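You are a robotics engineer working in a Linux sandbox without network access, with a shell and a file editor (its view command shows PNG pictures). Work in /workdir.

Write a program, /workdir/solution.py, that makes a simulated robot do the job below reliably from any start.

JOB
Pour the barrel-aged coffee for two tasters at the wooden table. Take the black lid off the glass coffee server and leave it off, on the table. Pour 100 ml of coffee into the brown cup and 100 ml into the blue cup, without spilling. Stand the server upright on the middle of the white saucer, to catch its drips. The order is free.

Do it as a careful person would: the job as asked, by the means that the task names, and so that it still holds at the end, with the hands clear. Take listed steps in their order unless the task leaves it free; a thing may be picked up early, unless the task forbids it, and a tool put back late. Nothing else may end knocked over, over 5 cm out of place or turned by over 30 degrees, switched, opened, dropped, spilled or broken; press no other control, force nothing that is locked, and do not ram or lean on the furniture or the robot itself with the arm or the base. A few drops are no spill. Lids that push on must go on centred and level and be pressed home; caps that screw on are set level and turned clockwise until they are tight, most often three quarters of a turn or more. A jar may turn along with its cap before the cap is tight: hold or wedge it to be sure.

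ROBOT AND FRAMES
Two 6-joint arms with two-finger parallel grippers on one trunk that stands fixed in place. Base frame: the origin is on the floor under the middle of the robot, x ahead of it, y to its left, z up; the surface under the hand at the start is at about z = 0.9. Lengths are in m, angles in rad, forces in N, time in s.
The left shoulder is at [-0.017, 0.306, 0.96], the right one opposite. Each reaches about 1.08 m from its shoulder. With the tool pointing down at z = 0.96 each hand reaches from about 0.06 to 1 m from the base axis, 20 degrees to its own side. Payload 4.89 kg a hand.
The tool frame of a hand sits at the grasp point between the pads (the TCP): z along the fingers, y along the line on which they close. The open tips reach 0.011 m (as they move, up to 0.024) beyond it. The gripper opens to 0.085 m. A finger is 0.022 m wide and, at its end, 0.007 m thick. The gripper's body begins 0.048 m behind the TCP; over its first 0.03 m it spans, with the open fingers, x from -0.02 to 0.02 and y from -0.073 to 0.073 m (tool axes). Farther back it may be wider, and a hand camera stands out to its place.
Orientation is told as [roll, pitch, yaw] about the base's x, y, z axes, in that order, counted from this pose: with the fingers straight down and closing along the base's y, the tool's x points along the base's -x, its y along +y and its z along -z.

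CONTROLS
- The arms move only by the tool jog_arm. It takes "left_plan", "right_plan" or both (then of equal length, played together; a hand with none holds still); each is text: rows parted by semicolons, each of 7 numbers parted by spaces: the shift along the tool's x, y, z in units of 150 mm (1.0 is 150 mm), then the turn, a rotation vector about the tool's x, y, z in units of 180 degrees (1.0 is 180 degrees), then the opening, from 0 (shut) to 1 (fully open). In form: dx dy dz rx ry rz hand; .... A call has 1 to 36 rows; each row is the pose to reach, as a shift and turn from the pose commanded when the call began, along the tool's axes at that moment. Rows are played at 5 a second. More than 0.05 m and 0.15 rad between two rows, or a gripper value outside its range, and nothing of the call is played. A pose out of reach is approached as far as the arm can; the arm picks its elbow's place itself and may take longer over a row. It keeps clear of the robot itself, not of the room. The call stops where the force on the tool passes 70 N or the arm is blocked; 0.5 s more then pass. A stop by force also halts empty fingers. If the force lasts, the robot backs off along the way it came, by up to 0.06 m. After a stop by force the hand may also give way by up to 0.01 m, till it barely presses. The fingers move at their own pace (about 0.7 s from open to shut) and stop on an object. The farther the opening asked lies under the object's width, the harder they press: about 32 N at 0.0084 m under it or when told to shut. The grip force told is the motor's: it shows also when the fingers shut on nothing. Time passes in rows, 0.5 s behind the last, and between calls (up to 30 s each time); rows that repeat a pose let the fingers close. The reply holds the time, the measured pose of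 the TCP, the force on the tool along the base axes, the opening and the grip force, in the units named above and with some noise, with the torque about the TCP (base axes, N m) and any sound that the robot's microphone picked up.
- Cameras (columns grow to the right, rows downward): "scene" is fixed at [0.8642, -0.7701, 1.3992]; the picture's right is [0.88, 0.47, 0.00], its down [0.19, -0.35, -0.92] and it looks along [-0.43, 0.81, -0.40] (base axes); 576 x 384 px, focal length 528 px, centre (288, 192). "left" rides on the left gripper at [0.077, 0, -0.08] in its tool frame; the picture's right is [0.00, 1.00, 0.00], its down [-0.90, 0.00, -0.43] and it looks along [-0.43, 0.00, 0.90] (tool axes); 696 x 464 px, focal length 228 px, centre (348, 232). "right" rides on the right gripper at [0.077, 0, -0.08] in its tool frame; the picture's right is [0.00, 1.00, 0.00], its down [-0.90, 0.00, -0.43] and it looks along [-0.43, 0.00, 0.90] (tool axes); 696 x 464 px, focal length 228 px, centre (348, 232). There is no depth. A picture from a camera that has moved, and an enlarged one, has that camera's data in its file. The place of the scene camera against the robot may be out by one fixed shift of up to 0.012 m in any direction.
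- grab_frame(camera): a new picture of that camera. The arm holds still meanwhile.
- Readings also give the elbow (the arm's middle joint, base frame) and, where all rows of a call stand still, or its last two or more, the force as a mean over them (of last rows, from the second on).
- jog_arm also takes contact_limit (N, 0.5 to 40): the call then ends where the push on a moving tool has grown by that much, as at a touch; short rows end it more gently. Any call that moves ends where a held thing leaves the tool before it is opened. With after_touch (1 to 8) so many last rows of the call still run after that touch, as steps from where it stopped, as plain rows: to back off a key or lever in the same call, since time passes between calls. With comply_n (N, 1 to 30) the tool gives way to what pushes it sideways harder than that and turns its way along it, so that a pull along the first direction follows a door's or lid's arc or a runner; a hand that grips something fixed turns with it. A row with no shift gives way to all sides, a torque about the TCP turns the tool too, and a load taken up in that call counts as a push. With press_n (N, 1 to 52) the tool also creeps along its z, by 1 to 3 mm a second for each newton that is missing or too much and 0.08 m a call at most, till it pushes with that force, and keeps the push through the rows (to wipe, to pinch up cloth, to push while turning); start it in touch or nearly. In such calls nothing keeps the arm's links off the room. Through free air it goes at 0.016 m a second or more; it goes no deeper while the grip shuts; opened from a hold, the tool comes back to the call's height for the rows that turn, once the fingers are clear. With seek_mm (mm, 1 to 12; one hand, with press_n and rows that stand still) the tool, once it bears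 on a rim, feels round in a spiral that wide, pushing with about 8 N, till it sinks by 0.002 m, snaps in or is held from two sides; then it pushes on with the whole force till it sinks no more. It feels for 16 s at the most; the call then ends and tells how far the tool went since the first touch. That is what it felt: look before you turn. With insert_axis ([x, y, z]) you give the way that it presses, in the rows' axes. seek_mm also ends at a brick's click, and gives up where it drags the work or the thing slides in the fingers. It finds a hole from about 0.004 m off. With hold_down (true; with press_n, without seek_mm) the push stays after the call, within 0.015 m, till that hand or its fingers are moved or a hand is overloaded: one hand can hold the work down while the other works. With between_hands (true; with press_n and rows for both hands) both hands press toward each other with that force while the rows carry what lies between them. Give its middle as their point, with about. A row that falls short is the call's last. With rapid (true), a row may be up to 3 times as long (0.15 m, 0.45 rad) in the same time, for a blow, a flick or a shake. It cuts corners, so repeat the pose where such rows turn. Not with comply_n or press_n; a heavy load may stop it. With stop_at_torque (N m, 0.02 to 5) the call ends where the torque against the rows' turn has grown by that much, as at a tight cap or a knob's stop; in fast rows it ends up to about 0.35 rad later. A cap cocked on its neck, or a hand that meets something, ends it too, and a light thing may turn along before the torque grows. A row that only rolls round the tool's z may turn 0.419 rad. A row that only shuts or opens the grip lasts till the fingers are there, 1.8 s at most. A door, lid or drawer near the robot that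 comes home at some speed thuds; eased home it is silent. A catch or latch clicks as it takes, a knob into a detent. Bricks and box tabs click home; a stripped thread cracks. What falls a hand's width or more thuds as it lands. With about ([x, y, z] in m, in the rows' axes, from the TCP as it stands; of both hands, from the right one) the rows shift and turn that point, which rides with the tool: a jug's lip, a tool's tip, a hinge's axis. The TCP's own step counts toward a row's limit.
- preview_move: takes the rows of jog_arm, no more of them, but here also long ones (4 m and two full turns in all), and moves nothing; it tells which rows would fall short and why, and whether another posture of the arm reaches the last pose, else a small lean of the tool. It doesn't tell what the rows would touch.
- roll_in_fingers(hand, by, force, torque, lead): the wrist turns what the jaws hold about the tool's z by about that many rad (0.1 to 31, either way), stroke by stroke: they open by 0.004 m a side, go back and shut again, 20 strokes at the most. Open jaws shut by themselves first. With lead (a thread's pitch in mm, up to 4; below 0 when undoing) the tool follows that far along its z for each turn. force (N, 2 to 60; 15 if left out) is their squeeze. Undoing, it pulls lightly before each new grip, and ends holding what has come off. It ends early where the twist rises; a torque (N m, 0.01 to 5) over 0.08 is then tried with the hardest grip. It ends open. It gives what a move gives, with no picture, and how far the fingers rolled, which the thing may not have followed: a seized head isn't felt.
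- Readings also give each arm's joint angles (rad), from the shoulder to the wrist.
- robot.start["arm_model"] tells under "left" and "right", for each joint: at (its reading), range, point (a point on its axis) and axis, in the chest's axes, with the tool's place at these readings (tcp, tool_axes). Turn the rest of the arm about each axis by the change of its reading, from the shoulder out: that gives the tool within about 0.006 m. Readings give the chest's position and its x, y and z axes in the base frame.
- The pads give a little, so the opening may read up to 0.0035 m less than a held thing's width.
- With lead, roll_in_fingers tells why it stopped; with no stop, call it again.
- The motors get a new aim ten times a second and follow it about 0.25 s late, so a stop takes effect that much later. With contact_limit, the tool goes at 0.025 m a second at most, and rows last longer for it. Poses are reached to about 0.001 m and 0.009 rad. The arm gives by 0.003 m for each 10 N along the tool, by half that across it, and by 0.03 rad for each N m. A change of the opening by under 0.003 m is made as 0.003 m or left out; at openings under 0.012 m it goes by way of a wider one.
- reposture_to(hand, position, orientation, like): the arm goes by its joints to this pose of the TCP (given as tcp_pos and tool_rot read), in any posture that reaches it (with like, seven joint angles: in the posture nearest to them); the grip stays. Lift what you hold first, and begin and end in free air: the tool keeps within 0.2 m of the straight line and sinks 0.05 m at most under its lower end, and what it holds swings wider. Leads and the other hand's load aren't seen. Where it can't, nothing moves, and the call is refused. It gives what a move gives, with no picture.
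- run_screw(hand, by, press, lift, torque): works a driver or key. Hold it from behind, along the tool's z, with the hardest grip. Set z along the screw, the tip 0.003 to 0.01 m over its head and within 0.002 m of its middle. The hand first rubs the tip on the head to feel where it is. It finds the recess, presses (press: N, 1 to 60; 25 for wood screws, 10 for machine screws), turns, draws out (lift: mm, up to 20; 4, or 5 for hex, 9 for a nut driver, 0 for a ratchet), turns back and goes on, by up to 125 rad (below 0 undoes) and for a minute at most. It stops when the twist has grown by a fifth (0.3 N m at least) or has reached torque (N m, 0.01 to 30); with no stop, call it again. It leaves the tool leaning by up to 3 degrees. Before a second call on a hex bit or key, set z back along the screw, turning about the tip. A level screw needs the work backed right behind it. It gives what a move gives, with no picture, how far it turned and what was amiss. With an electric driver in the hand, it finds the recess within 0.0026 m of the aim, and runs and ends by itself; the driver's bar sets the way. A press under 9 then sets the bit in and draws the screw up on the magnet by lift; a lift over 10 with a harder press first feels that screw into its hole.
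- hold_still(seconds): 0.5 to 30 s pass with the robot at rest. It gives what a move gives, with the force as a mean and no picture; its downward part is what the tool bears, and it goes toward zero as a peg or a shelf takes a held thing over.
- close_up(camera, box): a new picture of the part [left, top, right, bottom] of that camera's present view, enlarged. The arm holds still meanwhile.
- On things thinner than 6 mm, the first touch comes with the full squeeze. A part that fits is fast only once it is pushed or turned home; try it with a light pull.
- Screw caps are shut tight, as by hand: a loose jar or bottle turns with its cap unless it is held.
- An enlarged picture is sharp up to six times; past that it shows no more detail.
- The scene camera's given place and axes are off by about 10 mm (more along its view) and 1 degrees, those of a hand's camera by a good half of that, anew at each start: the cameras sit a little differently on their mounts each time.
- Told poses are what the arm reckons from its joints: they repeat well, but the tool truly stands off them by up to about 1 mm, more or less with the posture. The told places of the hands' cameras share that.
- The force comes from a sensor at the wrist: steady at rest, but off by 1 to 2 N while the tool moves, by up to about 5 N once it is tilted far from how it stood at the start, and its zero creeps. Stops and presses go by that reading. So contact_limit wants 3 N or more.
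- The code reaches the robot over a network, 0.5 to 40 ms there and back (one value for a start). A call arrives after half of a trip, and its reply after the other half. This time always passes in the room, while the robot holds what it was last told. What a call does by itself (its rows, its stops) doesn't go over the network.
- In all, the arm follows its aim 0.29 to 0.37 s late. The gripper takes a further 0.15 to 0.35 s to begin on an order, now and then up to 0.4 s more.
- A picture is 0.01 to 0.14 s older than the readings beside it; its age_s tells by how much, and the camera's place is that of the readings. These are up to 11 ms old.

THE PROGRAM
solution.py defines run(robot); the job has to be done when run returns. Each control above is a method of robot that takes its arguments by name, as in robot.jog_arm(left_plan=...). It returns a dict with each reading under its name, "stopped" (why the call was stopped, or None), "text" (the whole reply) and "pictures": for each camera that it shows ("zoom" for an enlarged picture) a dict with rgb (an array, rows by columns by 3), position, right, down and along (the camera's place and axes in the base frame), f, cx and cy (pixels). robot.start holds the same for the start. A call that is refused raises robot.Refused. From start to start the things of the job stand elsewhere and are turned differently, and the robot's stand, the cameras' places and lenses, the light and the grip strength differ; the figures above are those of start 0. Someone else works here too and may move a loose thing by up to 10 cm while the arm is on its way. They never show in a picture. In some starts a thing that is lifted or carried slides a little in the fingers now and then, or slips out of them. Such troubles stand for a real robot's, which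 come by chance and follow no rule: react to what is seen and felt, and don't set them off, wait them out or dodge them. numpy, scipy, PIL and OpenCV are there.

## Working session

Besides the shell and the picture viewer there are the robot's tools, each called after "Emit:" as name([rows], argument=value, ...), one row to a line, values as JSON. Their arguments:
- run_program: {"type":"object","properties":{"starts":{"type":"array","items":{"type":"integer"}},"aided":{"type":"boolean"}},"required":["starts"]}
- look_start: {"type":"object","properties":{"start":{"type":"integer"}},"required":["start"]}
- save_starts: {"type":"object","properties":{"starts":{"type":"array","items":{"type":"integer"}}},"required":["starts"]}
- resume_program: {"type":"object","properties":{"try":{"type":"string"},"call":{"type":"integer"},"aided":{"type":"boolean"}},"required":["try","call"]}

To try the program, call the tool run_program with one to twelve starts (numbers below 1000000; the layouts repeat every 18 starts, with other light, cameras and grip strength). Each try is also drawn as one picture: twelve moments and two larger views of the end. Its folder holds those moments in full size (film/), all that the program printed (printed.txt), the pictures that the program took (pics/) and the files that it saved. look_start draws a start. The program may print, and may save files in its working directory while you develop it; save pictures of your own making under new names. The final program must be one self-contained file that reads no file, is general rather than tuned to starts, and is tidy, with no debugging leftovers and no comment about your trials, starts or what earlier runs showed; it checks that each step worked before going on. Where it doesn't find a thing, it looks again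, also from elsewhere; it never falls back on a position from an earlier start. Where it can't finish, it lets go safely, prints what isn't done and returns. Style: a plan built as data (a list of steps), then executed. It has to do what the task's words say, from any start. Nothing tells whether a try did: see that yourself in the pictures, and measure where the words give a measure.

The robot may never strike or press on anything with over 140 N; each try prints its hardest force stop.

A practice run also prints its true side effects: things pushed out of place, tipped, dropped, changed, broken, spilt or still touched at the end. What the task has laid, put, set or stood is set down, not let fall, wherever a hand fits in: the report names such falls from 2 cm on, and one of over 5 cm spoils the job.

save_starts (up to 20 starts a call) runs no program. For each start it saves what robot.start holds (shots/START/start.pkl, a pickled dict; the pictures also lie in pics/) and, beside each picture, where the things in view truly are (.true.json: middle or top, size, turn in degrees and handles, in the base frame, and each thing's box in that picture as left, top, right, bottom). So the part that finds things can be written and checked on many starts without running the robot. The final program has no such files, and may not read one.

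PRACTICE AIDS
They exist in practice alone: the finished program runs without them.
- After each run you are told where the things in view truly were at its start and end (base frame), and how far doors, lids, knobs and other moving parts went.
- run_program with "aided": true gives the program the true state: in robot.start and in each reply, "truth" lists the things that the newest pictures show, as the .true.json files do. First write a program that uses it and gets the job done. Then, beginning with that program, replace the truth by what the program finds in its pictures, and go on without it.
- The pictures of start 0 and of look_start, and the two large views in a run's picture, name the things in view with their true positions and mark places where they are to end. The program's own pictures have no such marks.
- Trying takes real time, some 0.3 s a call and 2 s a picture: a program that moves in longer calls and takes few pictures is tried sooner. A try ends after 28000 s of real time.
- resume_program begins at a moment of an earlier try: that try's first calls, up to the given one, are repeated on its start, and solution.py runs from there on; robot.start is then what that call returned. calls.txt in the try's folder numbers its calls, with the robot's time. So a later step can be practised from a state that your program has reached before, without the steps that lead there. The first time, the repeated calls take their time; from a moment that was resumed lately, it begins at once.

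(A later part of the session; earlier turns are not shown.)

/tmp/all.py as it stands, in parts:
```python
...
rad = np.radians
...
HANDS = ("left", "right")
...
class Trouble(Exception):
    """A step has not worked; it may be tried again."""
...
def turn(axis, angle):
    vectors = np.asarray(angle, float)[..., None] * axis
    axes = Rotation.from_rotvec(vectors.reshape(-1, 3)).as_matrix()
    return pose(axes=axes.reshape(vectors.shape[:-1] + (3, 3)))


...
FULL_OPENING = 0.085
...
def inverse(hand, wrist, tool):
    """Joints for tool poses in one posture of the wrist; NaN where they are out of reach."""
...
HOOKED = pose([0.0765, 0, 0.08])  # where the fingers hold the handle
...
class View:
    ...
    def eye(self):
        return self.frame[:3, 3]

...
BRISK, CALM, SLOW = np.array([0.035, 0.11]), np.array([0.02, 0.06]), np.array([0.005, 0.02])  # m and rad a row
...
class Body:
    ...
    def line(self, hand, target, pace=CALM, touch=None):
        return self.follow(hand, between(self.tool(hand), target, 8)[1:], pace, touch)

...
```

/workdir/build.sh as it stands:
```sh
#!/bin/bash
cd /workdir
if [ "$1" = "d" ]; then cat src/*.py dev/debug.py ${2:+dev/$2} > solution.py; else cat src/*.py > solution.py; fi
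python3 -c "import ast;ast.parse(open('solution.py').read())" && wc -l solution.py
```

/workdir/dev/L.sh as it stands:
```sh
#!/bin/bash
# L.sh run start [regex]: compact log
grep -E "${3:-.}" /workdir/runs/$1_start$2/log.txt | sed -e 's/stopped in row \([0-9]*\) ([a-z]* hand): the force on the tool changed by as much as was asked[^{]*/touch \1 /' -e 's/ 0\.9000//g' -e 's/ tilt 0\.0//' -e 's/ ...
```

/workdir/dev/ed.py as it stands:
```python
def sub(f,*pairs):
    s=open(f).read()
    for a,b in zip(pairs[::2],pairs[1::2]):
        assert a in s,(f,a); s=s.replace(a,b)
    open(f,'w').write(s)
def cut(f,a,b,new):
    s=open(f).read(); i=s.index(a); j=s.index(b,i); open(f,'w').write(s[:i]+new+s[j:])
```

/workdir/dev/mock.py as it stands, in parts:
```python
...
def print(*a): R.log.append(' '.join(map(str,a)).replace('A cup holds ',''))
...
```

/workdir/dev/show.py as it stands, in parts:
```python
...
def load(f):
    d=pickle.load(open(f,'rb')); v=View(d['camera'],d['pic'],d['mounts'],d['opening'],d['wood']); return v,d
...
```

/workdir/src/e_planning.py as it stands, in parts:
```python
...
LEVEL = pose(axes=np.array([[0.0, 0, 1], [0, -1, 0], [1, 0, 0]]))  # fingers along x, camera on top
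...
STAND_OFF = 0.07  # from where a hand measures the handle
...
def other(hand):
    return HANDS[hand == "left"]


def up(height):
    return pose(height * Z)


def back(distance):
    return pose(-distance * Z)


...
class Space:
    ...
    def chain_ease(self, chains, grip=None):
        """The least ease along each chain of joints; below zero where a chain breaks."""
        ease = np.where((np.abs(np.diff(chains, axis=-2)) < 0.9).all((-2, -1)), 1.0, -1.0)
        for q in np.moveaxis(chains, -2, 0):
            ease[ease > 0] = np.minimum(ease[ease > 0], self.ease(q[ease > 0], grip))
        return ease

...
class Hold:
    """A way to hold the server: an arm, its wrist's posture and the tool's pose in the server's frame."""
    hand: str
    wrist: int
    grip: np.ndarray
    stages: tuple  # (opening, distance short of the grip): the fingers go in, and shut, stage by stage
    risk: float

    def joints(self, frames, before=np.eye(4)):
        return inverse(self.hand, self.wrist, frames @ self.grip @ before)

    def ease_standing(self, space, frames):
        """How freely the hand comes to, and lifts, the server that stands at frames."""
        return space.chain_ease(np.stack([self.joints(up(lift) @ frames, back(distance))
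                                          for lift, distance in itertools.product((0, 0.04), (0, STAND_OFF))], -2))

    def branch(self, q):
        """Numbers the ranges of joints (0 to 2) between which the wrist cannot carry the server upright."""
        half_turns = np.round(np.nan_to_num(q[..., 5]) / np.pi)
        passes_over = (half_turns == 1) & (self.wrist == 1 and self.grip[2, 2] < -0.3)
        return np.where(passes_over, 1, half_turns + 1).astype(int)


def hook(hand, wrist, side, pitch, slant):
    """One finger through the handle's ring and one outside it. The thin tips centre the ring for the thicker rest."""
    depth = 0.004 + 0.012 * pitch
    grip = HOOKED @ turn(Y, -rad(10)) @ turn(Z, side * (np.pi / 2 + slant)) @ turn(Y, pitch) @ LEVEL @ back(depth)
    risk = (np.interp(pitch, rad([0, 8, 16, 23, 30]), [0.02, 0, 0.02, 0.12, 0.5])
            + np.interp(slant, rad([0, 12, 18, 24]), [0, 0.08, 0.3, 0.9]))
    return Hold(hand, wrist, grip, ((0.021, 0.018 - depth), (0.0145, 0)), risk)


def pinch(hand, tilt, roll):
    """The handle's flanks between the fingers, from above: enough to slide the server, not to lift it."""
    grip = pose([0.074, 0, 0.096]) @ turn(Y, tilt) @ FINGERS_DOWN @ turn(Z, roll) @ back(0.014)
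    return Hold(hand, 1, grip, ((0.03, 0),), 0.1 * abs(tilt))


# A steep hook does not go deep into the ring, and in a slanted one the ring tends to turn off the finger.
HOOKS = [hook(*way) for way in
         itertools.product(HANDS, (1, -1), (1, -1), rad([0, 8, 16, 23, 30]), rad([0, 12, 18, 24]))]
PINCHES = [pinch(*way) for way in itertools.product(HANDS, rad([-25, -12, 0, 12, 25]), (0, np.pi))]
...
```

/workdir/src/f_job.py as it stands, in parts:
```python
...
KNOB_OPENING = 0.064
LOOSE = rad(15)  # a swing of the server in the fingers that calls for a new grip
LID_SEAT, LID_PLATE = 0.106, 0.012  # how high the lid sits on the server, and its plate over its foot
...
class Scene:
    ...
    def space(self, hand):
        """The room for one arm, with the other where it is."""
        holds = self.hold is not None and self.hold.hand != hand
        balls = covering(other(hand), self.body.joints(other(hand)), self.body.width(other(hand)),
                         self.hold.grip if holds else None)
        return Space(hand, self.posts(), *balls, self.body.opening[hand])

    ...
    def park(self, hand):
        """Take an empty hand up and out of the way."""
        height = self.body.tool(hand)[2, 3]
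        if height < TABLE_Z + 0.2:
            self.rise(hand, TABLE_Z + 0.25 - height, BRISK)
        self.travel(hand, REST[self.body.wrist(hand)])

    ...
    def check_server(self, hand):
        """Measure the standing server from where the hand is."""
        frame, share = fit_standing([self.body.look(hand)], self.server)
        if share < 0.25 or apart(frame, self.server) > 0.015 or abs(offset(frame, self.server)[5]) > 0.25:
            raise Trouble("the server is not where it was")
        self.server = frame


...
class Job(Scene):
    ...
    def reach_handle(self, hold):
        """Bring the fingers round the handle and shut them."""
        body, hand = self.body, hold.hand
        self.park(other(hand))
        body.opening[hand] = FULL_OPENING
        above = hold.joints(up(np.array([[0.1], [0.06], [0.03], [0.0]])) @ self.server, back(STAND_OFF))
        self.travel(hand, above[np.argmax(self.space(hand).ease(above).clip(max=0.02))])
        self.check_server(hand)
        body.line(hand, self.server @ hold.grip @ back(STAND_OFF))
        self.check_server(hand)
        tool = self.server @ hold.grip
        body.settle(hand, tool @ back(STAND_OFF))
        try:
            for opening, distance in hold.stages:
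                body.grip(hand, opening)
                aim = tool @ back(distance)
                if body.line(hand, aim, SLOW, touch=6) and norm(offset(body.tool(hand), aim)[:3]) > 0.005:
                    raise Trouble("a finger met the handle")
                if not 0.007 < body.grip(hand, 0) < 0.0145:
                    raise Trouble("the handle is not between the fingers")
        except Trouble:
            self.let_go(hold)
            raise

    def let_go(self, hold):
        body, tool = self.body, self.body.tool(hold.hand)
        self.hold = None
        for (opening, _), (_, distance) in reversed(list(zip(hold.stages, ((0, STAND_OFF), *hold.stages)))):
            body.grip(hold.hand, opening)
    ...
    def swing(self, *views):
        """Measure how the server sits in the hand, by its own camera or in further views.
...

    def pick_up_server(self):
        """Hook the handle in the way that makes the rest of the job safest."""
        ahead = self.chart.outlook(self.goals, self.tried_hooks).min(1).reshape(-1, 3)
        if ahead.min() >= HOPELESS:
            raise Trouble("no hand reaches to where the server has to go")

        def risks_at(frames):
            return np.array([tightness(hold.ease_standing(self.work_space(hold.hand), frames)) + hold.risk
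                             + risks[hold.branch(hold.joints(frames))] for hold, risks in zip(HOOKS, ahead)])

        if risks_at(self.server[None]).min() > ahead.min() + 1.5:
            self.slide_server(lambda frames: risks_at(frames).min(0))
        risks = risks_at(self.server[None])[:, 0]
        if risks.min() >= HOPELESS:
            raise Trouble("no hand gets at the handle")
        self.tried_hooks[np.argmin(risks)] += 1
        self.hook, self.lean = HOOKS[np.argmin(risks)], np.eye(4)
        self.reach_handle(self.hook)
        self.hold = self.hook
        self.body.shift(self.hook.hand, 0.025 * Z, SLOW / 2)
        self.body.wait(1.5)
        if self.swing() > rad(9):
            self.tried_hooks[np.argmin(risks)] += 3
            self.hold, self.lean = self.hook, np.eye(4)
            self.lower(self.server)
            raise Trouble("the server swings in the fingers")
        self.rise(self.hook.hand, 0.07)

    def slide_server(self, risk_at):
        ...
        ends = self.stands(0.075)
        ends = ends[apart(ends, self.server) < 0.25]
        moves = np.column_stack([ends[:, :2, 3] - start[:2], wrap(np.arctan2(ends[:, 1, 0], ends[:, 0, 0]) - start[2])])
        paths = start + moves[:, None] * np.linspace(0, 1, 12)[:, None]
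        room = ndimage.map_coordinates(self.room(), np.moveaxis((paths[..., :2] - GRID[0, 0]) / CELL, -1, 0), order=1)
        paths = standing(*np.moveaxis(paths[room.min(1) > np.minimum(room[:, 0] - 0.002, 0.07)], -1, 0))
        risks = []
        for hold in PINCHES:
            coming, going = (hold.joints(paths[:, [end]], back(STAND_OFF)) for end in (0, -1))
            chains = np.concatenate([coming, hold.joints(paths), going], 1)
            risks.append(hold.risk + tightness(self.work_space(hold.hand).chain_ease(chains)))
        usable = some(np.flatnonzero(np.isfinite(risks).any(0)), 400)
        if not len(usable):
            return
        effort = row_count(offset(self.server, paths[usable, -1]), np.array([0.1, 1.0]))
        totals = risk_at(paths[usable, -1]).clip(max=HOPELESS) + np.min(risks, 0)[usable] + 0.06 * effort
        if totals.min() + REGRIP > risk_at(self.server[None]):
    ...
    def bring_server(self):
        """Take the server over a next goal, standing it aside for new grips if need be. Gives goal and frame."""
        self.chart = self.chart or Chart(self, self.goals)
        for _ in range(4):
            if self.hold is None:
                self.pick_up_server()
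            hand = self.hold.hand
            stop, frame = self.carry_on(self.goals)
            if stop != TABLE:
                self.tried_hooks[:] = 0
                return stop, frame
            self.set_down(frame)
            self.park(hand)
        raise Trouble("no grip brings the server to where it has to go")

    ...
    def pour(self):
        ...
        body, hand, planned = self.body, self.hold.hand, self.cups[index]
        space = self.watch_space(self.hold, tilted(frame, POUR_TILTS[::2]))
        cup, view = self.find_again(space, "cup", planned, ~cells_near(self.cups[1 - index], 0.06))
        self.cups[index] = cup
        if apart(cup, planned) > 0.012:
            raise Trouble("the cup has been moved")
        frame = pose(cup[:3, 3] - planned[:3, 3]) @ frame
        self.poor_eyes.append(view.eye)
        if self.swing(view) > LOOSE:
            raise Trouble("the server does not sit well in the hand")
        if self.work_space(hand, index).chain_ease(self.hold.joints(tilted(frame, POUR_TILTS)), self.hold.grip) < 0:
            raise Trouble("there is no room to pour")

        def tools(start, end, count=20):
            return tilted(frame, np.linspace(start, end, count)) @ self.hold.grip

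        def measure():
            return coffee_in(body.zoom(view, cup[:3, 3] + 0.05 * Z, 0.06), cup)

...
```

```bash
cd /workdir && for s in 58 51 37; do echo == $s; W=190 dev/L.sh 039 $s '> lower|stands [a-z]* 1|STOP' | awk '/> lower/{p=3} p>0{print; p--}'; done
```

```text
== 58
[114 171s] > lower 0.5327 -0.1330 az -95.4
[118 175s] STOP touch 8 {'right': ([0.5175, -0.2094, 0.986], [-0.3, -2.4, -3.6], 0.0109)}
[126 186s] stands right 1 0.5348 -0.1369 az -96.8 share 0.62 moved [3.7 2.4 0. ] [ 0. 0. -1.4] T(0.5322 -0.1358 az -96 tilt 0)
[177 260s] > lower 0.5347 -0.1369 az -96.5
[181 265s] STOP touch 10 {'right': ([0.5207, -0.2124, 0.9829], [0.6, -1.4, -2.0], 0.0109)}
[189 275s] stands right 1 0.5354 -0.1374 az -92.8 share 0.59 moved [0.5 0.8 0. ] [0. 0. 3.7] T(0.5334 -0.1367 az -92 tilt 0)
[244 352s] > lower 0.5354 -0.1376 az -92.7
[248 356s] STOP touch 9 {'right': ([0.5251, -0.2107, 0.9851], [0.3, -1.9, -2.2], 0.0109)}
[256 366s] stands right 1 0.5387 -0.1355 az -90.0 share 0.53 moved [-2.2 3.1 0. ] [0. 0. 2.7] T(0.5358 -0.1347 az -89 tilt 0)
[307 438s] > lower 0.5391 -0.1356 az -89.9
[311 442s] STOP touch 9 {'right': ([0.5299, -0.2125, 0.9856], [-0.9, -1.8, -3.3], 0.0109)}
[319 453s] stands right 1 0.5396 -0.1382 az -88.8 share 0.58 moved [2.6 0.5 0. ] [0. 0. 1.] T(0.5366 -0.1377 az -88 tilt 0)
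== 51
[112 168s] > lower 0.4372 -0.2044 az -161.5
[116 172s] STOP touch 10 {'left': ([0.3627, -0.2228, 0.9822], [-1.9, 1.7, -3.7], 0.0104)}
[124 183s] stands left 1 0.4391 -0.2069 az -164.7 share 0.59 moved [-1.1 3. 0. ] [ 0. 0. -3.1] T(0.4389 -0.2049 az -164 tilt 0)
[175 261s] > lower 0.4390 -0.2065 az -164.7
[179 265s] STOP touch 10 {'left': ([0.3622, -0.2203, 0.9827], [-2.9, 0.7, -2.4], 0.0107)}
[187 276s] stands left 1 0.4389 -0.2071 az -163.5 share 0.68 moved [0.2 0.6 0. ] [0. 0. 1.1] T(0.4388 -0.2057 az -163 tilt 0)
[240 357s] > lower 0.4388 -0.2071 az -163.8
[244 362s] STOP touch 10 {'left': ([0.3637, -0.2224, 0.9819], [-1.9, 1.6, -4.2], 0.0107)}
[252 372s] stands left 1 0.4412 -0.2085 az -164.8 share 0.61 moved [-1.9 2.1 0. ] [ 0. 0. -1.1] T(0.4409 -0.2069 az -164 tilt 0)
[303 449s] > lower 0.4412 -0.2084 az -164.8
[307 453s] STOP touch 10 {'left': ([0.365, -0.2214, 0.9844], [-1.9, 1.5, -3.3], 0.0107)}
[315 464s] stands left 1 0.4414 -0.2106 az -162.5 share 0.66 moved [0.3 2.1 0. ] [0. 0. 2.3] T(0.4407 -0.2085 az -162 tilt 0)
== 37
[112 173s] > lower 0.7623 0.2182 az -75.5
[118 178s] STOP touch 11 {'right': ([0.7762, 0.1403, 0.9862], [2.0, -0.8, -0.5], 0.0108)}
[126 189s] stands right 1 0.7635 0.2162 az -68.3 share 0.78 moved [2.3 0.7 0. ] [0. 0. 7.2] T(0.7618 0.2155 az -68 tilt 0)
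[179 270s] > lower 0.7635 0.2164 az -68.2
[185 275s] STOP touch 10 {'right': ([0.7849, 0.1424, 0.9832], [1.0, -1.1, -1.3], 0.0108)}
[193 286s] stands right 1 0.7651 0.2172 az -68.0 share 0.73 moved [-0.1 1.8 0. ] [0. 0. 0.2] T(0.7628 0.2165 az -68 tilt 0)
[248 368s] > lower 0.7648 0.2173 az -67.7
[252 372s] STOP touch 10 {'right': ([0.7871, 0.1396, 0.9835], [1.9, -1.7, -2.4], 0.0108)}
[260 383s] stands right 1 0.7663 0.2134 az -65.5 share 0.77 moved [ 4.1 -0.1 0. ] [0. 0. 2.2] T(0.7642 0.2122 az -65 tilt 0)
[311 460s] > lower 0.7664 0.2134 az -65.6
[315 464s] STOP touch 10 {'right': ([0.7927, 0.14, 0.9819], [1.7, -2.4, 0.2], 0.0108)}
[323 475s] stands right 1 0.7665 0.2138 az -62.9 share 0.77 moved [-0.4 0.2 0. ] [0. 0. 2.7] T(0.7649 0.2131 az -63 tilt 0)
```

```bash
cd /workdir && python3 - <<'E'
import pickle,glob,numpy as np,re
for d in sorted(glob.glob('runs/0[23]*_start*')):
    fs=sorted(glob.glob(d+'/survey*.pkl'))
    if not fs: continue
    S=pickle.load(open(fs[0],'rb'))
    pos={}
    for rec in S:
        for t in rec[2] or []:
            pos.setdefault(t['name'],set()).add(tuple(np.round(t['centre'][:2],2)))
    odd={k:v for k,v in pos.items() if len(v)>(2 if k=='coffee cup' else 1)}
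    if odd: print(d,odd)
print(len(glob.glob('runs/*_start*')))
E
grep -l "moved\|not where" runs/*/printed.txt | head -20; cat runs/*/printed.txt | grep "Could not" | sed 's/[0-9.]\+/N/g' | sort | uniq -c | sort -rn | head -20
```

```text
93
runs/012_start12/printed.txt
runs/027_start5/printed.txt
runs/029_start11/printed.txt
runs/034_start4/printed.txt
runs/034_start9/printed.txt
     11 Could not let go safely: there is no clear way for the serverN
     10 Could not pour N ml into the other cup: the right arm fell short of its aimN
     10 Could not let go safely: the server is not seen in the handN
      8 Could not pour N ml into one cup: there is no clear way for the serverN
      7 Could not pour N ml into one cup: the server is not seen in the handN
      6 Could not pour N ml into one cup: the server is not where it wasN
      5 Could not pour N ml into the other cup: the server is not seen in the handN
      5 Could not pour N ml into the other cup: no grip brings the server to where it has to goN
      5 Could not pour N ml into one cup: a finger met the handleN
      4 Could not pour N ml into the other cup: the inside of the cup is not in sightN
      3 Could not take the hands clear: the left arm fell short of its aimN
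      3 Could not pour N ml into one cup: the cup holds only N mlN
      3 Could not let go safely: stopped in row N (left hand): the force on the tool passed its limit at N N (the readings are from after the stop); the commanded pose is now the measured oneN
      2 Could not take the hands clear: stopped in row N (left hand): the arm was blocked (arm near the robot's body); the commanded pose is now the measured oneN
      2 Could not pour N ml into the other cup: the cup holds only N mlN
      2 Could not let go safely: stopped in row N (left hand): the arm was blocked (arm near the robot's body); the commanded pose is now the measured oneN
      2 Could not find the server, the cups and the saucer: the server is not to be seenN
      1 Could not stand the server on the middle of the saucer: the server is not to be seenN
      1 Could not stand the server on the middle of the saucer: the server is not seen on the saucer's middleN
      1 Could not stand the server on the middle of the saucer: stopped in row N (right hand): the arm was blocked; the commanded pose is now the measured oneN
```

```bash
cd /workdir && cat dev/ed.py && cp -r src src_037 && python3 - <<'E'
import sys; sys.path.insert(0,'dev')
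from ed import sub
P='src/e_planning.py'; J='src/f_job.py'
sub(P,'''    risk: float

    def joints(self, frames, before=np.eye(4)):
        return inverse(self.hand, self.wrist, frames @ self.grip @ before)

    def ease_standing(self, space, frames):
        """How freely the hand comes to, and lifts, the server that stands at frames."""
        return space.chain_ease(np.stack([self.joints(up(lift) @ frames, back(distance))
                                          for lift, distance in itertools.product((0, 0.04), (0, STAND_OFF))], -2))
''','''    untwist: np.ndarray  # from the grip to the pose in which the fingers go in and out
    risk: float

    def joints(self, frames):
        return inverse(self.hand, self.wrist, frames @ self.grip)

    def joints_off(self, frames):
        """The joints with the hand drawn back from the handle."""
        return inverse(self.hand, self.wrist, frames @ self.grip @ self.untwist @ back(STAND_OFF))

    def ease_standing(self, space, frames):
        """How freely the hand comes to, and lifts, the server that stands at frames."""
        return space.chain_ease(np.stack([joints(up(lift) @ frames) for lift in (0, 0.04)
                                          for joints in (self.joints, self.joints_off)], -2))
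''')
sub(P,'''    grip = HOOKED @ turn(Y, -rad(10)) @ turn(Z, side * (np.pi / 2 + slant)) @ turn(Y, pitch) @ LEVEL @ back(depth)
''','''    grip, entry = (HOOKED @ turn(Y, -rad(10)) @ turn(Z, side * (np.pi / 2 + angle)) @ turn(Y, pitch) @ LEVEL
                   @ back(depth) for angle in (slant, max(slant, 0)))
''')
sub(P,'''np.interp(slant, rad([0, 12, 18, 24]), [0, 0.08, 0.3, 0.9]))
    return Hold(hand, wrist, grip, ((0.021, 0.018 - depth), (0.0145, 0)), risk)''','''np.interp(slant, SLANTS, [0, 0.06, 0.16, 0.38, 0.95]))
    return Hold(hand, wrist, grip, ((0.021, 0.018 - depth), (0.0145, 0)), np.linalg.inv(grip) @ entry, risk)''')
sub(P,"((0.03, 0),), 0.1 * abs(tilt))","((0.03, 0),), np.eye(4), 0.1 * abs(tilt))")
sub(P,'''# A steep hook does not go deep into the ring, and in a slanted one the ring tends to turn off the finger.
HOOKS = [hook(*way) for way in
         itertools.product(HANDS, (1, -1), (1, -1), rad([0, 8, 16, 23, 30]), rad([0, 12, 18, 24]))]''',
'''# A steep hook does not go deep into the ring. In one that slants away from the glass the ring tends to turn off the
# finger. The steadiest is twisted the other way once it is shut, so that the glass leans on the knuckle.
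SLANTS = rad([-6, 0, 12, 18, 24])
HOOKS = [hook(*way) for way in itertools.product(HANDS, (1, -1), (1, -1), rad([0, 8, 16, 23, 30]), SLANTS)]''')
sub(J,'''        above = hold.joints(up(np.array([[0.1], [0.06], [0.03], [0.0]])) @ self.server, back(STAND_OFF))''',
'''        above = hold.joints_off(up(np.array([[0.1], [0.06], [0.03], [0.0]])) @ self.server)''')
sub(J,'''        body.line(hand, self.server @ hold.grip @ back(STAND_OFF))
        self.check_server(hand)
        tool = self.server @ hold.grip
''','''        body.line(hand, self.server @ entry @ back(STAND_OFF))
        self.check_server(hand)
        tool = self.server @ entry
''')
sub(J,'''        body, hand = self.body, hold.hand
        self.park(other(hand))
        body.opening[hand] = FULL_OPENING''','''        body, hand, entry = self.body, hold.hand, hold.grip @ hold.untwist
        self.park(other(hand))
        body.opening[hand] = FULL_OPENING''')
sub(J,'''        except Trouble:
            self.let_go(hold)
            raise

    def let_go(self, hold):
        body, tool = self.body, self.body.tool(hold.hand)
''','''        except Trouble:
            self.let_go(replace(hold, untwist=np.eye(4)))
            raise
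        body.line(hand, body.tool(hand) @ np.linalg.inv(hold.untwist), SLOW / 2)

    def let_go(self, hold):
        body, tool = self.body, self.body.tool(hold.hand) @ hold.untwist
''')
sub(J,"coming, going = (hold.joints(paths[:, [end]], back(STAND_OFF)) for end in (0, -1))","coming, going = (hold.joints_off(paths[:, [end]]) for end in (0, -1))")
sub(J,'''            if self.hold is None:
                self.pick_up_server()
            hand = self.hold.hand
''','''            if self.hold is None:
                self.pick_up_server()
            else:
                self.check_swing()
            hand = self.hold.hand
''')
sub(J,'''        if self.swing(view) > LOOSE:
            raise Trouble("the server does not sit well in the hand")
''','''        self.check_swing(view)
''')
sub(J,'''    def pick_up_server(self):''','''    def check_swing(self, *views):
        if self.swing(*views) > LOOSE:
            raise Trouble("the server does not sit well in the hand")

    def pick_up_server(self):''')
sub(J,"LOOSE = rad(15)","LOOSE = rad(13)")
E
grep -n "self.chart = None" src/f_job.py; cat dev/mockall.sh; sed -n 1,200p dev/mock.py
```

```text
def sub(f,*pairs):
    s=open(f).read()
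    for a,b in zip(pairs[::2],pairs[1::2]):
        assert a in s,(f,a); s=s.replace(a,b)
    open(f,'w').write(s)
def cut(f,a,b,new):
    s=open(f).read(); i=s.index(a); j=s.index(b,i); open(f,'w').write(s[:i]+new+s[j:])
600:        self.chart = None
607:            self.chart = None
#!/bin/bash
cd /workdir; export OMP_NUM_THREADS=1 OPENBLAS_NUM_THREADS=1
echo "$@" | tr ' ' '\n' | xargs -P2 -I{} sh -c 'timeout 400 python3 dev/mock.py {} || echo {} TIMEOUT' 2>&1 | sed 's/ 99 ml.//g; s/calls.*gap -[0-9]*//; s/ c1.0/ c/g; s/\/s0//g; s/Could not [^:]*:/!/g' | sort -n | cut -c1-300
import sys,pickle,glob,time,traceback
src=''.join(open(f).read() for f in sorted(glob.glob('src/*.py'))); exec(compile(src,'all.py','exec')); open('/tmp/all.py','w').write(src)
import linecache; linecache.cache['all.py']=(len(src),None,src.splitlines(True),'all.py')
np.set_printoptions(precision=2,suppress=True,linewidth=200)
L=pickle.load(open('dev/layouts.pkl','rb'))
class Robot:
    class Refused(Exception): pass
    def __init__(s,i):
        st=pickle.load(open(f'shots/{i}/start.pkl','rb')); s.q={h:np.delete(st[h+'_joint angles'],2) for h in HANDS}; s.w={h:0.085 for h in HANDS}; s.start=s.read(); s.n=0; s.mingap=1; s.rows=0
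    def read(s,stopped=None):
        r={'stopped':stopped}
        for h in HANDS:
            T=forward(h,s.q[h]); r[h+'_tcp_pos']=T[:3,3]; r[h+'_tool_rot']=Rotation.from_matrix((T@FINGERS_DOWN)[:3,:3]).as_euler('xyz'); r[h+'_joint angles']=np.insert(s.q[h],2,0); r[h+'_gripper_width']=s.w[h]
        return r
    def jog_arm(s,left_plan=None,right_plan=None,contact_limit=None,**k):
        h='left' if left_plan else 'right'; rows=np.array([[float(a) for a in r.split()] for r in (left_plan or right_plan).split(';')]); s.n+=1; s.rows+=len(rows)
        assert len(rows)<=36
        T0=forward(h,s.q[h]); P=np.array([T0]+[T0@nudge(r[:6]*ROW_UNITS) for r in rows]); d=offset(P[:-1],P[1:])
        assert norm(d[:,:3]).max()<0.05 and norm(d[:,3:]).max()<0.15
        down=contact_limit and P[-1][2,3]<T0[2,3]-0.005 and norm(P[-1][:2,3]-T0[:2,3])<0.003
        if down: P=np.array([T0,up(0.008)@P[-1]])
        for T in P[1:]:
            q=inverse(h,np.sign(s.q[h][4]),T)
            if np.isnan(q[0]): s.log.append('UNREACH'); continue
            if np.abs(q-s.q[h]).max()>1.2: s.log.append('JUMP')
            s.q[h]=q
            j=s.job
            if j.cups:
                sp=replace(j.space(h),posts=j.posts(['server'])); g=float(sp.gap(q))
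                if g<0.002 and T[2,3]>0.97: s.log.append('near%.0f'%(g*200)*1)
                s.mingap=min(s.mingap,g)
        o=rows[-1,6]*0.085; s.w[h]=o if o>0 else (0.045 if s.w[h]>0.04 else 0.011)
        return s.read('as much as was asked' if down else None)
    def preview_move(s,**k): return {'text':'every row is in reach','stopped':None}
    def reposture_to(s,hand,like,**k): s.q[hand]=np.delete(like,2); return s.read()
class FV:
    def __init__(s,cam,eye): s.camera=cam; s.eye=eye; s.wood_colour=np.ones(3)
Body.look=lambda s,h: FV(h,(s.tool(h)@CAMERA_MOUNT)[:3,3]); Body.zoom=lambda s,v,*a:v
fit_outline=lambda views,kind,frame,*a:(frame,1.0)
def search(views,kind,**k): return [(GRID[k['allowed']].mean(0),1.0)]
def coffee_in(view,cup):
    j=R.job; key=tuple(cup[:2,3]); t=np.degrees(np.arccos(min(1,j.held_server()[2,2]))) if j.hold else 0
    left=min(R.left,np.interp(t,[40,50,60,65,70,75,80,85,90,95],[640,490,330,260,195,140,90,50,20,0])); R.vol[key]=R.vol.get(key,0)+R.left-left; R.left=left; return R.vol[key]
def identify(s,views):
    l=R.l
    if s.server is None: s.server=standing(*l['server'])
    s.cups=[standing(*c[:2]) for c in l['cups']]; s.saucer=standing(*l['saucer']); B=l['server'][0]>0.7
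    s.bare=(GRID[...,0]>0.2)&(GRID[...,0]<1.2)&((GRID[...,1]<0.39)&(GRID[...,1]>-0.65) if B else (GRID[...,1]>-0.39))
    for n,x,y,a,size in l['other']:
        if 'bag' in n: s.bag=np.array([x,y])
        d=GRID-(x,y); s.bare&=~((abs(d@[np.cos(a),np.sin(a)])<size[0]/2)&(abs(d@[-np.sin(a),np.cos(a)])<size[1]/2))
Scene.identify=identify
_init=Job.__init__
def init(s,r): _init(s,r); r.job=s
Job.__init__=init
def hid(h):
    z=h.grip[:3,2]; g=np.linalg.inv(HOOKED@turn(Y,-rad(10)))@h.grip; z=g[:3,2]
    return '%s%+d/%+d/p%.0f/s%.0f'%(h.hand[0].upper(),h.wrist,np.sign(z[1]),abs(np.degrees(np.arcsin(z[2]))),abs(np.degrees(np.arctan(z[0]/z[1]))))
ID={id(h):hid(h) for h in HOOKS}
fit_held=lambda v,f:(f,1.0); fit_standing=lambda v,f:(f,1.0); spot=lambda v,k,a:standing(*GRID[a].mean(0))
Body.wait=lambda s,t:None
_lo=Scene.lookouts
def lo(s,*a):
    r=_lo(s,*a); s._sight=r[1][:1].sum(); return r
Scene.lookouts=lo
_w=Scene.watch
def w(s,h,kind,*a):
    r=_w(s,h,kind,*a); R.log.append('%s%.1f'%(kind[0],s._sight)); return r
Scene.watch=w
_ca=Job.carry
def ca(s,f):
    _ca(s,f)
    if f[2,3]>1.005: R.log.append('HIGH%.0f'%(f[2,3]*1000-991))
Job.carry=ca
_sd=Job.set_down
def sd(s,f,*a): R.log.append('(%.2f,%.2f,%.0f)'%(*f[:2,3],np.degrees(azimuth_of(f)))); _sd(s,f,*a)
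Job.set_down=sd
_rh=Job.reach_handle
def rh(s,hold,*a): R.log.append(ID.get(id(hold),'pinch '+hold.hand)); return _rh(s,hold,*a)
Job.reach_handle=rh
import builtins
def print(*a): R.log.append(' '.join(map(str,a)).replace('A cup holds ',''))
def perturbed(l,rng):
    l=pickle.loads(pickle.dumps(l))
    for _ in range(100):
        k=rng.integers(4); d=heading(rng.uniform(0,7))[:2]*rng.uniform(0.05,0.1)
        P=[np.array(l['server'][:2]),*[np.array(c[:2]) for c in l['cups']],np.array(l['saucer'])]; p=P[k]+d
        O=[np.array(o[1:3]) for o in l['other']]
        if min(norm(p-x) for i,x in enumerate(P+O) if i!=k)>0.16 and 0.27<p[0]<1.06 and -0.32<p[1]<0.32:
            if k==0: l['server']=(*p,l['server'][2]+rng.uniform(-0.5,0.5))
            elif k==3: l['saucer']=p
            else: l['cups'][k-1]=(*p,0)
            R.log.append(f'moved {k} to {p}'); return l
    return l
for a in sys.argv[1:]:
    n=int(a); i=n%18; R=Robot(i); R.log=[]; R.l=L[i] if n<18 else perturbed(L[i],np.random.default_rng(n)); R.left=300; R.vol={}; t=time.time()
    try: run(R)
    except Exception: traceback.print_exc(limit=-3)
    builtins.print(n,'%.0fs calls %d rows %d gap %.0f'%(time.time()-t,R.n,R.rows,R.mingap*1000),*[x for k,x in enumerate(R.log) if k==0 or x!=R.log[k-1]],flush=True)
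```

```bash
cd /workdir && python3 - <<'E'
import sys; sys.path.insert(0,'dev')
from ed import sub
J='src/f_job.py'
sub(J,'''        except Trouble:
            self.let_go(replace(hold, untwist=np.eye(4)))
            raise
        body.line(hand, body.tool(hand) @ np.linalg.inv(hold.untwist), SLOW / 2)
''','''            body.line(hand, body.tool(hand) @ np.linalg.inv(hold.untwist), SLOW / 2)
        except Trouble:
            self.let_go(replace(hold, untwist=np.eye(4)))
            raise
''')
sub('dev/mock.py',"spot=lambda v,k,a:","spot=lambda v,k,a,**_:")
E
time dev/mockall.sh $(seq 0 17)
```

```text
0 45s  L-1/-1/p16/s6 c (0.90,-0.05,80) R-1/-1/p16/s6 UNREACH c s0.7 (0.72,0.10,130) Done.
1 52s  L-1/+1/p16/s6 c0.9 (0.78,0.19,-80) R-1/+1/p8/s6 c s0.7 (0.37,-0.05,-70) Done.
2 53s  R+1/-1/p16/s6 c (0.54,-0.09,-120) L-1/+1/p8/s6 c s0.5 (1.03,0.16,-110) Done.
3 53s  R+1/+1/p23/s6 c0.8 (0.42,-0.17,100) R-1/-1/p8/s6 c s0.6 (0.94,0.06,130) Done.
4 57s  R-1/+1/p16 c c s0.6 (0.83,0.12,-60) Done.
5 41s  L-1/+1/p8/s6 c c s0.5 (1.00,0.08,-120) Done.
6 59s  L-1/+1/p16/s6 (0.78,-0.13,-100) R-1/+1/p16/s6 c c s0.5 (0.97,-0.02,-80) Done.
7 41s  L-1/-1/p16/s6 c (0.38,-0.29,60) R+1/+1/p16/s12 c s0.8 (0.39,-0.08,30) Done.
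8 40s  R-1/+1/p8/s6 c c s0.5 (0.98,-0.04,-80) Done.
9 47s  R+1/+1/p16/s6 (0.42,-0.25,100) R-1/-1/p16/s6 c c s0.6 (0.80,-0.02,130) Done.
10 49s  R+1/-1/p23/s6 c c s0.6 (0.94,0.07,160) Done.
11 33s  pinch left R-1/-1/p8/s6 c0.4 HIGH70 c0.5 s0.7 (0.40,0.02,160) Done.
12 53s  R-1/+1/p16/s6 c c s0.6 (0.86,-0.05,-60) Done.
13 48s  L+1/-1/p23/s12 (0.50,-0.05,-40) R-1/+1/p16/s6 c c (0.38,0.19,0) L+1/+1/p30/s12 s0.7 (1.06,0.11,-170) Done.
14 47s  L-1/+1/p23/s6 (0.66,-0.13,-100) R-1/+1/p16/s6 c c s0.7 (0.28,-0.07,-70) Done.
15 47s  L-1/+1/p16/s6 c c0.9 s0.6 (0.77,0.00,-90) Done.
16 46s  R-1/-1/p8/s6 c c s0.6 (0.96,0.06,130) Done.
17 45s  L-1/+1/p23/s12 (0.78,-0.05,-100) R-1/+1/p8/s6 c c s0.5 (0.96,0.06,-80) Done.
real	7m18.467s
user	13m40.361s
sys	0m37.102s
```

```bash
cd /workdir && export OMP_NUM_THREADS=1 OPENBLAS_NUM_THREADS=1 && sed -i "s/if np.isnan(q\[0\]): s.log.append('UNREACH'); continue/if np.isnan(q[0]): s.log.append('UNREACH:'+','.join(f.name for f in traceback.extract_stack()[-8:-3])+str(s.q[h].round(2))); continue/" dev/mock.py && python3 dev/mock.py 0 | cut -c1-900; ./build.sh d
```

```text
0 55s calls 100 rows 1210 gap -18 L-1/-1/p16/s6 c1.0 99 ml. (0.90,-0.05,80) R-1/-1/p16/s6 UNREACH:pick_up_server,rh,reach_handle,line,follow[ 0.49  1.27  0.16 -0.48 -2.16  0.37] c1.0 99 ml. s0.7 (0.72,0.10,130) Done.
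1642 solution.py
```

```bash
cd /workdir && python3 - <<'E'
import sys; sys.path.insert(0,'dev')
from ed import sub,cut
P='src/e_planning.py'; J='src/f_job.py'
cut(P,"    def joints_off(self, frames):","    def branch(self, q):",'''    def entering(self, frames, distance=STAND_OFF):
        """The joints on the fingers' way to the handle."""
        return inverse(self.hand, self.wrist, frames @ self.grip @ self.untwist @ back(distance))

    def ease_standing(self, space, frames):
        """How freely the hand comes to, and lifts, the server that stands at frames."""
        above = up(0.04) @ frames
        return space.chain_ease(np.stack([self.entering(above), self.entering(frames), self.entering(frames, 0),
                                          self.joints(frames), self.joints(above)], -2))

''')
sub(J,"hold.joints_off(","hold.entering(")
E
dev/mockall.sh 0 11 13 7; ./build.sh d
```

```text
0 48s  L-1/-1/p16/s6 c (0.90,0.03,100) R-1/-1/p16/s6 c s0.7 (0.72,0.10,130) Done.
7 33s  L-1/-1/p16/s6 c (0.38,-0.29,60) R+1/+1/p16/s12 c s0.8 (0.39,-0.08,30) Done.
11 31s  pinch left R-1/-1/p8/s6 c0.4 HIGH70 c0.5 s0.7 (0.40,0.02,160) Done.
13 53s  L+1/-1/p23/s12 (0.50,-0.05,-40) R-1/+1/p16/s6 c c (0.38,0.19,0) L+1/+1/p30/s12 s0.7 (1.06,0.11,-170) Done.
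1643 solution.py
```

Emit:
run_program(starts=[59,60,61,62,63,64,65,66,67,68,69,70], aided=true)

```text
start 59: the program ran to its end; ended at 364 s after 214 calls; force stops 0; side effects: none; picture: runs/040_start59/film.png
truly, at the start (base frame, m): coffee server middle [0.377, -0.104, 0.96], turned 27.0 degrees; coffee cup middle [0.395, 0.2, 0.929], turned -3.0 degrees; coffee cup middle [0.727, -0.034, 0.929], turned -134.0 degrees; saucer middle [1.002, 0.078, 0.91], turned -114.0 degrees; server lid middle [0.387, -0.099, 1.017], turned 27.0 degrees; coffee bag middle [0.563, 0.331, 0.992], turned 71.0 degrees; teaspoon middle [0.83, 0.23, 0.907], turned 174.0 degrees
truly, at the end (base frame, m): coffee server middle [0.996, 0.072, 0.97], turned 59.0 degrees; coffee cup middle [0.395, 0.2, 0.929], turned -3.0 degrees; coffee cup middle [0.727, -0.034, 0.929], turned -134.0 degrees; saucer middle [1.001, 0.079, 0.91], turned -116.0 degrees; coffee bag middle [0.563, 0.331, 0.992], turned 71.0 degrees
truly, parts that move: kitchen scale tare button slides from 0 (shut) to 2 (open) mm: -0 at the start, -0 to -0 on the way, -0 at the end
A cup holds 103 ml.
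A cup holds 98 ml.
Done.

start 60: the program ran to its end; ended at 450 s after 273 calls; force stops 0; side effects: none; picture: runs/040_start60/film.png
truly, at the start (base frame, m): coffee server middle [0.509, -0.3, 0.96], turned -11.0 degrees; coffee cup middle [0.352, -0.095, 0.929], turned 145.0 degrees; coffee cup middle [0.727, 0.043, 0.929], turned -87.0 degrees; saucer middle [0.971, -0.024, 0.91], turned -124.0 degrees; server lid middle [0.52, -0.302, 1.017], turned -11.0 degrees; coffee bag middle [0.508, 0.218, 0.992], turned 71.0 degrees
truly, at the end (base frame, m): coffee server middle [0.961, -0.011, 0.971], turned -50.0 degrees; coffee cup middle [0.352, -0.095, 0.929], turned 146.0 degrees; coffee cup middle [0.727, 0.043, 0.929], turned -87.0 degrees; saucer middle [0.971, -0.023, 0.91], turned -122.0 degrees; coffee bag middle [0.508, 0.218, 0.992], turned 71.0 degrees
truly, parts that move: kitchen scale tare button slides from 0 (shut) to 2 (open) mm: -0 at the start, -0 to -0 on the way, -0 at the end
A cup holds 99 ml.
A cup holds 99 ml.
Done.

start 61: the program ran to its end; ended at 440 s after 262 calls; force stops 0; side effects: none; picture: runs/040_start61/film.png
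truly, at the start (base frame, m): coffee server middle [0.797, 0.154, 0.96], turned -128.0 degrees; coffee cup middle [1.036, -0.084, 0.929], turned 116.0 degrees; coffee cup middle [0.791, -0.21, 0.929], turned 40.0 degrees; saucer middle [0.385, -0.077, 0.91], turned -128.0 degrees; kitchen scale tare button middle [0.474, 0.075, 0.919], slid to -0.0 (shut 0.0, open 0.002); kitchen scale middle [0.56, 0.13, 0.909], turned -90.0 degrees; teaspoon middle [0.57, -0.33, 0.907], turned -6.0 degrees; server lid middle [0.79, 0.145, 1.017], turned -128.0 degrees
truly, at the end (base frame, m): coffee server middle [0.388, -0.087, 0.971], turned 99.0 degrees; coffee cup middle [1.036, -0.084, 0.929], turned 116.0 degrees; coffee cup middle [0.791, -0.21, 0.929], turned 40.0 degrees; saucer middle [0.385, -0.077, 0.91], turned -129.0 degrees
truly, parts that move: kitchen scale tare button slides from 0 (shut) to 2 (open) mm: -0 at the start, -0 to -0 on the way, -0 at the end
A cup holds 101 ml.
A cup holds 100 ml.
Done.

start 62: the program ran to its end; ended at 347 s after 210 calls; force stops 0; side effects: none; picture: runs/040_start62/film.png
truly, at the start (base frame, m): coffee server middle [0.6, -0.295, 0.96], turned 65.0 degrees; coffee cup middle [0.294, 0.102, 0.929], turned 160.0 degrees; coffee cup middle [0.542, 0.154, 0.929], turned -172.0 degrees; saucer middle [0.984, -0.04, 0.91], turned 75.0 degrees; server lid middle [0.605, -0.285, 1.017], turned 65.0 degrees; coffee bag middle [0.508, 0.289, 0.992], turned 71.0 degrees
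truly, at the end (base frame, m): coffee server middle [0.985, -0.05, 0.971], turned 105.0 degrees; coffee cup middle [0.294, 0.102, 0.929], turned 160.0 degrees; coffee cup middle [0.542, 0.154, 0.929], turned -172.0 degrees; saucer middle [0.983, -0.039, 0.91], turned 74.0 degrees; coffee bag middle [0.508, 0.289, 0.992], turned 71.0 degrees
truly, parts that move: kitchen scale tare button slides from 0 (shut) to 2 (open) mm: -0 at the start, -0 to -0 on the way, -0 at the end
A cup holds 99 ml.
A cup holds 99 ml.
Done.

start 63: the program ran to its end; ended at 533 s after 308 calls; force stops 0; side effects: none; picture: runs/040_start63/film.png
truly, at the start (base frame, m): coffee server middle [0.531, -0.04, 0.96], turned -137.0 degrees; coffee cup middle [0.295, -0.042, 0.929], turned -40.0 degrees; coffee cup middle [0.571, 0.166, 0.929], turned -99.0 degrees; saucer middle [0.8, -0.018, 0.91], turned 95.0 degrees; coffee bag middle [0.422, 0.331, 0.992], turned 71.0 degrees; server lid middle [0.523, -0.048, 1.017], turned -137.0 degrees
truly, at the end (base frame, m): coffee server middle [0.791, -0.008, 0.971], turned -51.0 degrees; coffee cup middle [0.295, -0.042, 0.929], turned -40.0 degrees; coffee cup middle [0.571, 0.166, 0.929], turned -99.0 degrees; saucer middle [0.8, -0.018, 0.91], turned 96.0 degrees; coffee bag middle [0.422, 0.331, 0.992], turned 71.0 degrees
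truly, parts that move: kitchen scale tare button slides from 0 (shut) to 2 (open) mm: -0 at the start, -0 to -0 on the way, -0 at the end
Could not pour 100 ml into one cup: the server is not where it was.
A cup holds 101 ml.
A cup holds 101 ml.
Done.

start 64: the program ran to its end; ended at 353 s after 214 calls; force stops 0; side effects: none; picture: runs/040_start64/film.png
truly, at the start (base frame, m): coffee server middle [0.409, -0.12, 0.96], turned 131.0 degrees; coffee cup middle [0.404, 0.229, 0.929], turned -19.0 degrees; coffee cup middle [0.424, 0.067, 0.929], turned -178.0 degrees; saucer middle [0.941, 0.073, 0.91], turned -58.0 degrees; server lid middle [0.402, -0.112, 1.017], turned 131.0 degrees; coffee bag middle [0.549, 0.381, 0.992], turned 71.0 degrees
truly, at the end (base frame, m): coffee server middle [0.929, 0.074, 0.971], turned -18.0 degrees; coffee cup middle [0.404, 0.229, 0.929], turned -19.0 degrees; coffee cup middle [0.424, 0.067, 0.929], turned -178.0 degrees; saucer middle [0.941, 0.073, 0.91], turned -58.0 degrees; coffee bag middle [0.549, 0.381, 0.992], turned 71.0 degrees; server lid middle [0.303, -0.241, 0.911], turned 131.0 degrees
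truly, parts that move: kitchen scale tare button slides from 0 (shut) to 2 (open) mm: -0 at the start, -0 to -0 on the way, -0 at the end
A cup holds 99 ml.
A cup holds 99 ml.
Done.

start 65: the program ran to its end; ended at 537 s after 312 calls; force stops 0; side effects: none; picture: runs/040_start65/film.png
truly, at the start (base frame, m): coffee server middle [0.907, 0.151, 0.96], turned 152.0 degrees; coffee cup middle [1.002, -0.045, 0.929], turned -35.0 degrees; coffee cup middle [1.03, -0.216, 0.929], turned 11.0 degrees; saucer middle [0.397, 0.02, 0.91], turned 76.0 degrees; kitchen scale tare button middle [0.474, 0.175, 0.919], slid to -0.0 (shut 0.0, open 0.002); kitchen scale middle [0.56, 0.23, 0.909], turned -90.0 degrees; teaspoon middle [0.57, -0.23, 0.907], turned -6.0 degrees
truly, at the end (base frame, m): coffee server middle [0.387, 0.025, 0.971], turned -4.0 degrees; coffee cup middle [1.002, -0.045, 0.929], turned -35.0 degrees; coffee cup middle [1.03, -0.216, 0.929], turned 11.0 degrees; saucer middle [0.398, 0.022, 0.91], turned 82.0 degrees; kitchen scale tare button middle [0.474, 0.175, 0.919], slid to -0.0 (shut 0.0, open 0.002); kitchen scale middle [0.56, 0.23, 0.909], turned -90.0 degrees
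truly, parts that move: kitchen scale tare button slides from 0 (shut) to 2 (open) mm: -0 at the start, -0 to -0 on the way, -0 at the end
A cup holds 99 ml.
Could not pour 100 ml into the other cup: the inside of the cup is not in sight.
Could not pour 100 ml into the other cup: the inside of the cup is not in sight.
A cup holds 99 ml.
Done.

start 66: the program ran to its end; ended at 371 s after 226 calls; force stops 0; side effects: none; picture: runs/040_start66/film.png
truly, at the start (base frame, m): coffee server middle [0.52, -0.073, 0.96], turned 132.0 degrees; coffee cup middle [0.308, 0.008, 0.929], turned -172.0 degrees; coffee cup middle [0.688, 0.127, 0.929], turned 90.0 degrees; saucer middle [0.857, -0.049, 0.91], turned -1.0 degrees; server lid middle [0.513, -0.065, 1.017], turned 133.0 degrees; coffee bag middle [0.508, 0.217, 0.992], turned 71.0 degrees
truly, at the end (base frame, m): coffee server middle [0.864, -0.057, 0.971], turned 121.0 degrees; coffee cup middle [0.308, 0.008, 0.929], turned -172.0 degrees; coffee cup middle [0.688, 0.127, 0.929], turned 90.0 degrees; saucer middle [0.857, -0.049, 0.91], turned -1.0 degrees; coffee bag middle [0.508, 0.217, 0.992], turned 71.0 degrees
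truly, parts that move: kitchen scale tare button slides from 0 (shut) to 2 (open) mm: -0 at the start, -0 to -0 on the way, -0 at the end
A cup holds 99 ml.
A cup holds 98 ml.
Done.

start 67: the program ran to its end; ended at 499 s after 318 calls; force stops 0; side effects: none; picture: runs/040_start67/film.png
truly, at the start (base frame, m): coffee server middle [0.571, -0.244, 0.96], turned 169.0 degrees; coffee cup middle [0.292, 0.061, 0.929], turned -154.0 degrees; coffee cup middle [0.64, 0.115, 0.929], turned 128.0 degrees; saucer middle [1.059, 0.11, 0.91], turned 64.0 degrees; server lid middle [0.56, -0.242, 1.017], turned 170.0 degrees; coffee bag middle [0.542, 0.331, 0.992], turned 71.0 degrees
truly, at the end (base frame, m): coffee server middle [1.051, 0.103, 0.971], turned 41.0 degrees; coffee cup middle [0.292, 0.061, 0.929], turned -154.0 degrees; coffee cup middle [0.64, 0.115, 0.929], turned 128.0 degrees; saucer middle [1.059, 0.11, 0.91], turned 64.0 degrees; server lid middle [0.4, -0.241, 0.911], turned 169.0 degrees; coffee bag middle [0.542, 0.331, 0.992], turned 71.0 degrees
truly, parts that move: kitchen scale tare button slides from 0 (shut) to 2 (open) mm: -0 at the start, -0 to -0 on the way, -0 at the end
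A cup holds 98 ml.
A cup holds 99 ml.
Done.

start 68: the program ran to its end; ended at 449 s after 273 calls; force stops 0; side effects: none; picture: runs/040_start68/film.png
truly, at the start (base frame, m): coffee server middle [0.87, 0.207, 0.96], turned 117.0 degrees; coffee cup middle [0.977, -0.024, 0.929], turned -43.0 degrees; coffee cup middle [0.754, 0.029, 0.929], turned -171.0 degrees; saucer middle [0.282, -0.075, 0.91], turned -90.0 degrees; kitchen scale middle [0.56, 0.23, 0.909], turned -90.0 degrees; kitchen scale tare button middle [0.474, 0.175, 0.919], slid to -0.0 (shut 0.0, open 0.002); server lid middle [0.865, 0.217, 1.017], turned 117.0 degrees; teaspoon middle [0.57, -0.23, 0.907], turned -6.0 degrees
truly, at the end (base frame, m): coffee server middle [0.285, -0.085, 0.971], turned 110.0 degrees; coffee cup middle [0.977, -0.024, 0.929], turned -43.0 degrees; coffee cup middle [0.754, 0.029, 0.929], turned -171.0 degrees; saucer middle [0.282, -0.075, 0.91], turned -90.0 degrees; kitchen scale middle [0.56, 0.23, 0.909], turned -90.0 degrees
truly, parts that move: kitchen scale tare button slides from 0 (shut) to 2 (open) mm: -0 at the start, -0 to -0 on the way, -0 at the end
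A cup holds 100 ml.
A cup holds 99 ml.
Done.

start 69: the program ran to its end; ended at 365 s after 223 calls; force stops 0; side effects: none; picture: runs/040_start69/film.png
truly, at the start (base frame, m): coffee server middle [0.427, -0.206, 0.96], turned 19.0 degrees; coffee cup middle [0.447, -0.023, 0.929], turned 47.0 degrees; coffee cup middle [0.37, 0.139, 0.929], turned -177.0 degrees; saucer middle [0.773, 0.0, 0.91], turned 33.0 degrees; coffee bag middle [0.508, 0.196, 0.992], turned 71.0 degrees; server lid middle [0.437, -0.203, 1.017], turned 19.0 degrees
truly, at the end (base frame, m): coffee server middle [0.773, -0.012, 0.971], turned 90.0 degrees; coffee cup middle [0.447, -0.023, 0.929], turned 47.0 degrees; coffee cup middle [0.37, 0.139, 0.929], turned -177.0 degrees; saucer middle [0.773, 0.0, 0.91], turned 33.0 degrees; server lid middle [0.438, -0.363, 0.911], turned 16.0 degrees
truly, parts that move: kitchen scale tare button slides from 0 (shut) to 2 (open) mm: -0 at the start, -0 to -0 on the way, -0 at the end
A cup holds 100 ml.
A cup holds 100 ml.
Done.

start 70: the program ran to its end; ended at 350 s after 213 calls; force stops 0; side effects: none; picture: runs/040_start70/film.png
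truly, at the start (base frame, m): coffee server middle [0.457, -0.208, 0.96], turned -77.0 degrees; coffee cup middle [0.4, 0.188, 0.929], turned -161.0 degrees; coffee cup middle [0.657, 0.043, 0.929], turned 112.0 degrees; saucer middle [0.963, 0.058, 0.91], turned 47.0 degrees; server lid middle [0.459, -0.219, 1.017], turned -77.0 degrees; coffee bag middle [0.559, 0.331, 0.992], turned 71.0 degrees; teaspoon middle [0.83, 0.23, 0.907], turned 174.0 degrees
truly, at the end (base frame, m): coffee server middle [0.956, 0.065, 0.97], turned -48.0 degrees; coffee cup middle [0.4, 0.188, 0.929], turned -161.0 degrees; coffee cup middle [0.657, 0.043, 0.929], turned 112.0 degrees; saucer middle [0.963, 0.058, 0.91], turned 46.0 degrees; coffee bag middle [0.559, 0.331, 0.992], turned 71.0 degrees
truly, parts that move: kitchen scale tare button slides from 0 (shut) to 2 (open) mm: -0 at the start, -0 to -0 on the way, -0 at the end
A cup holds 103 ml.
A cup holds 98 ml.
Done.
```

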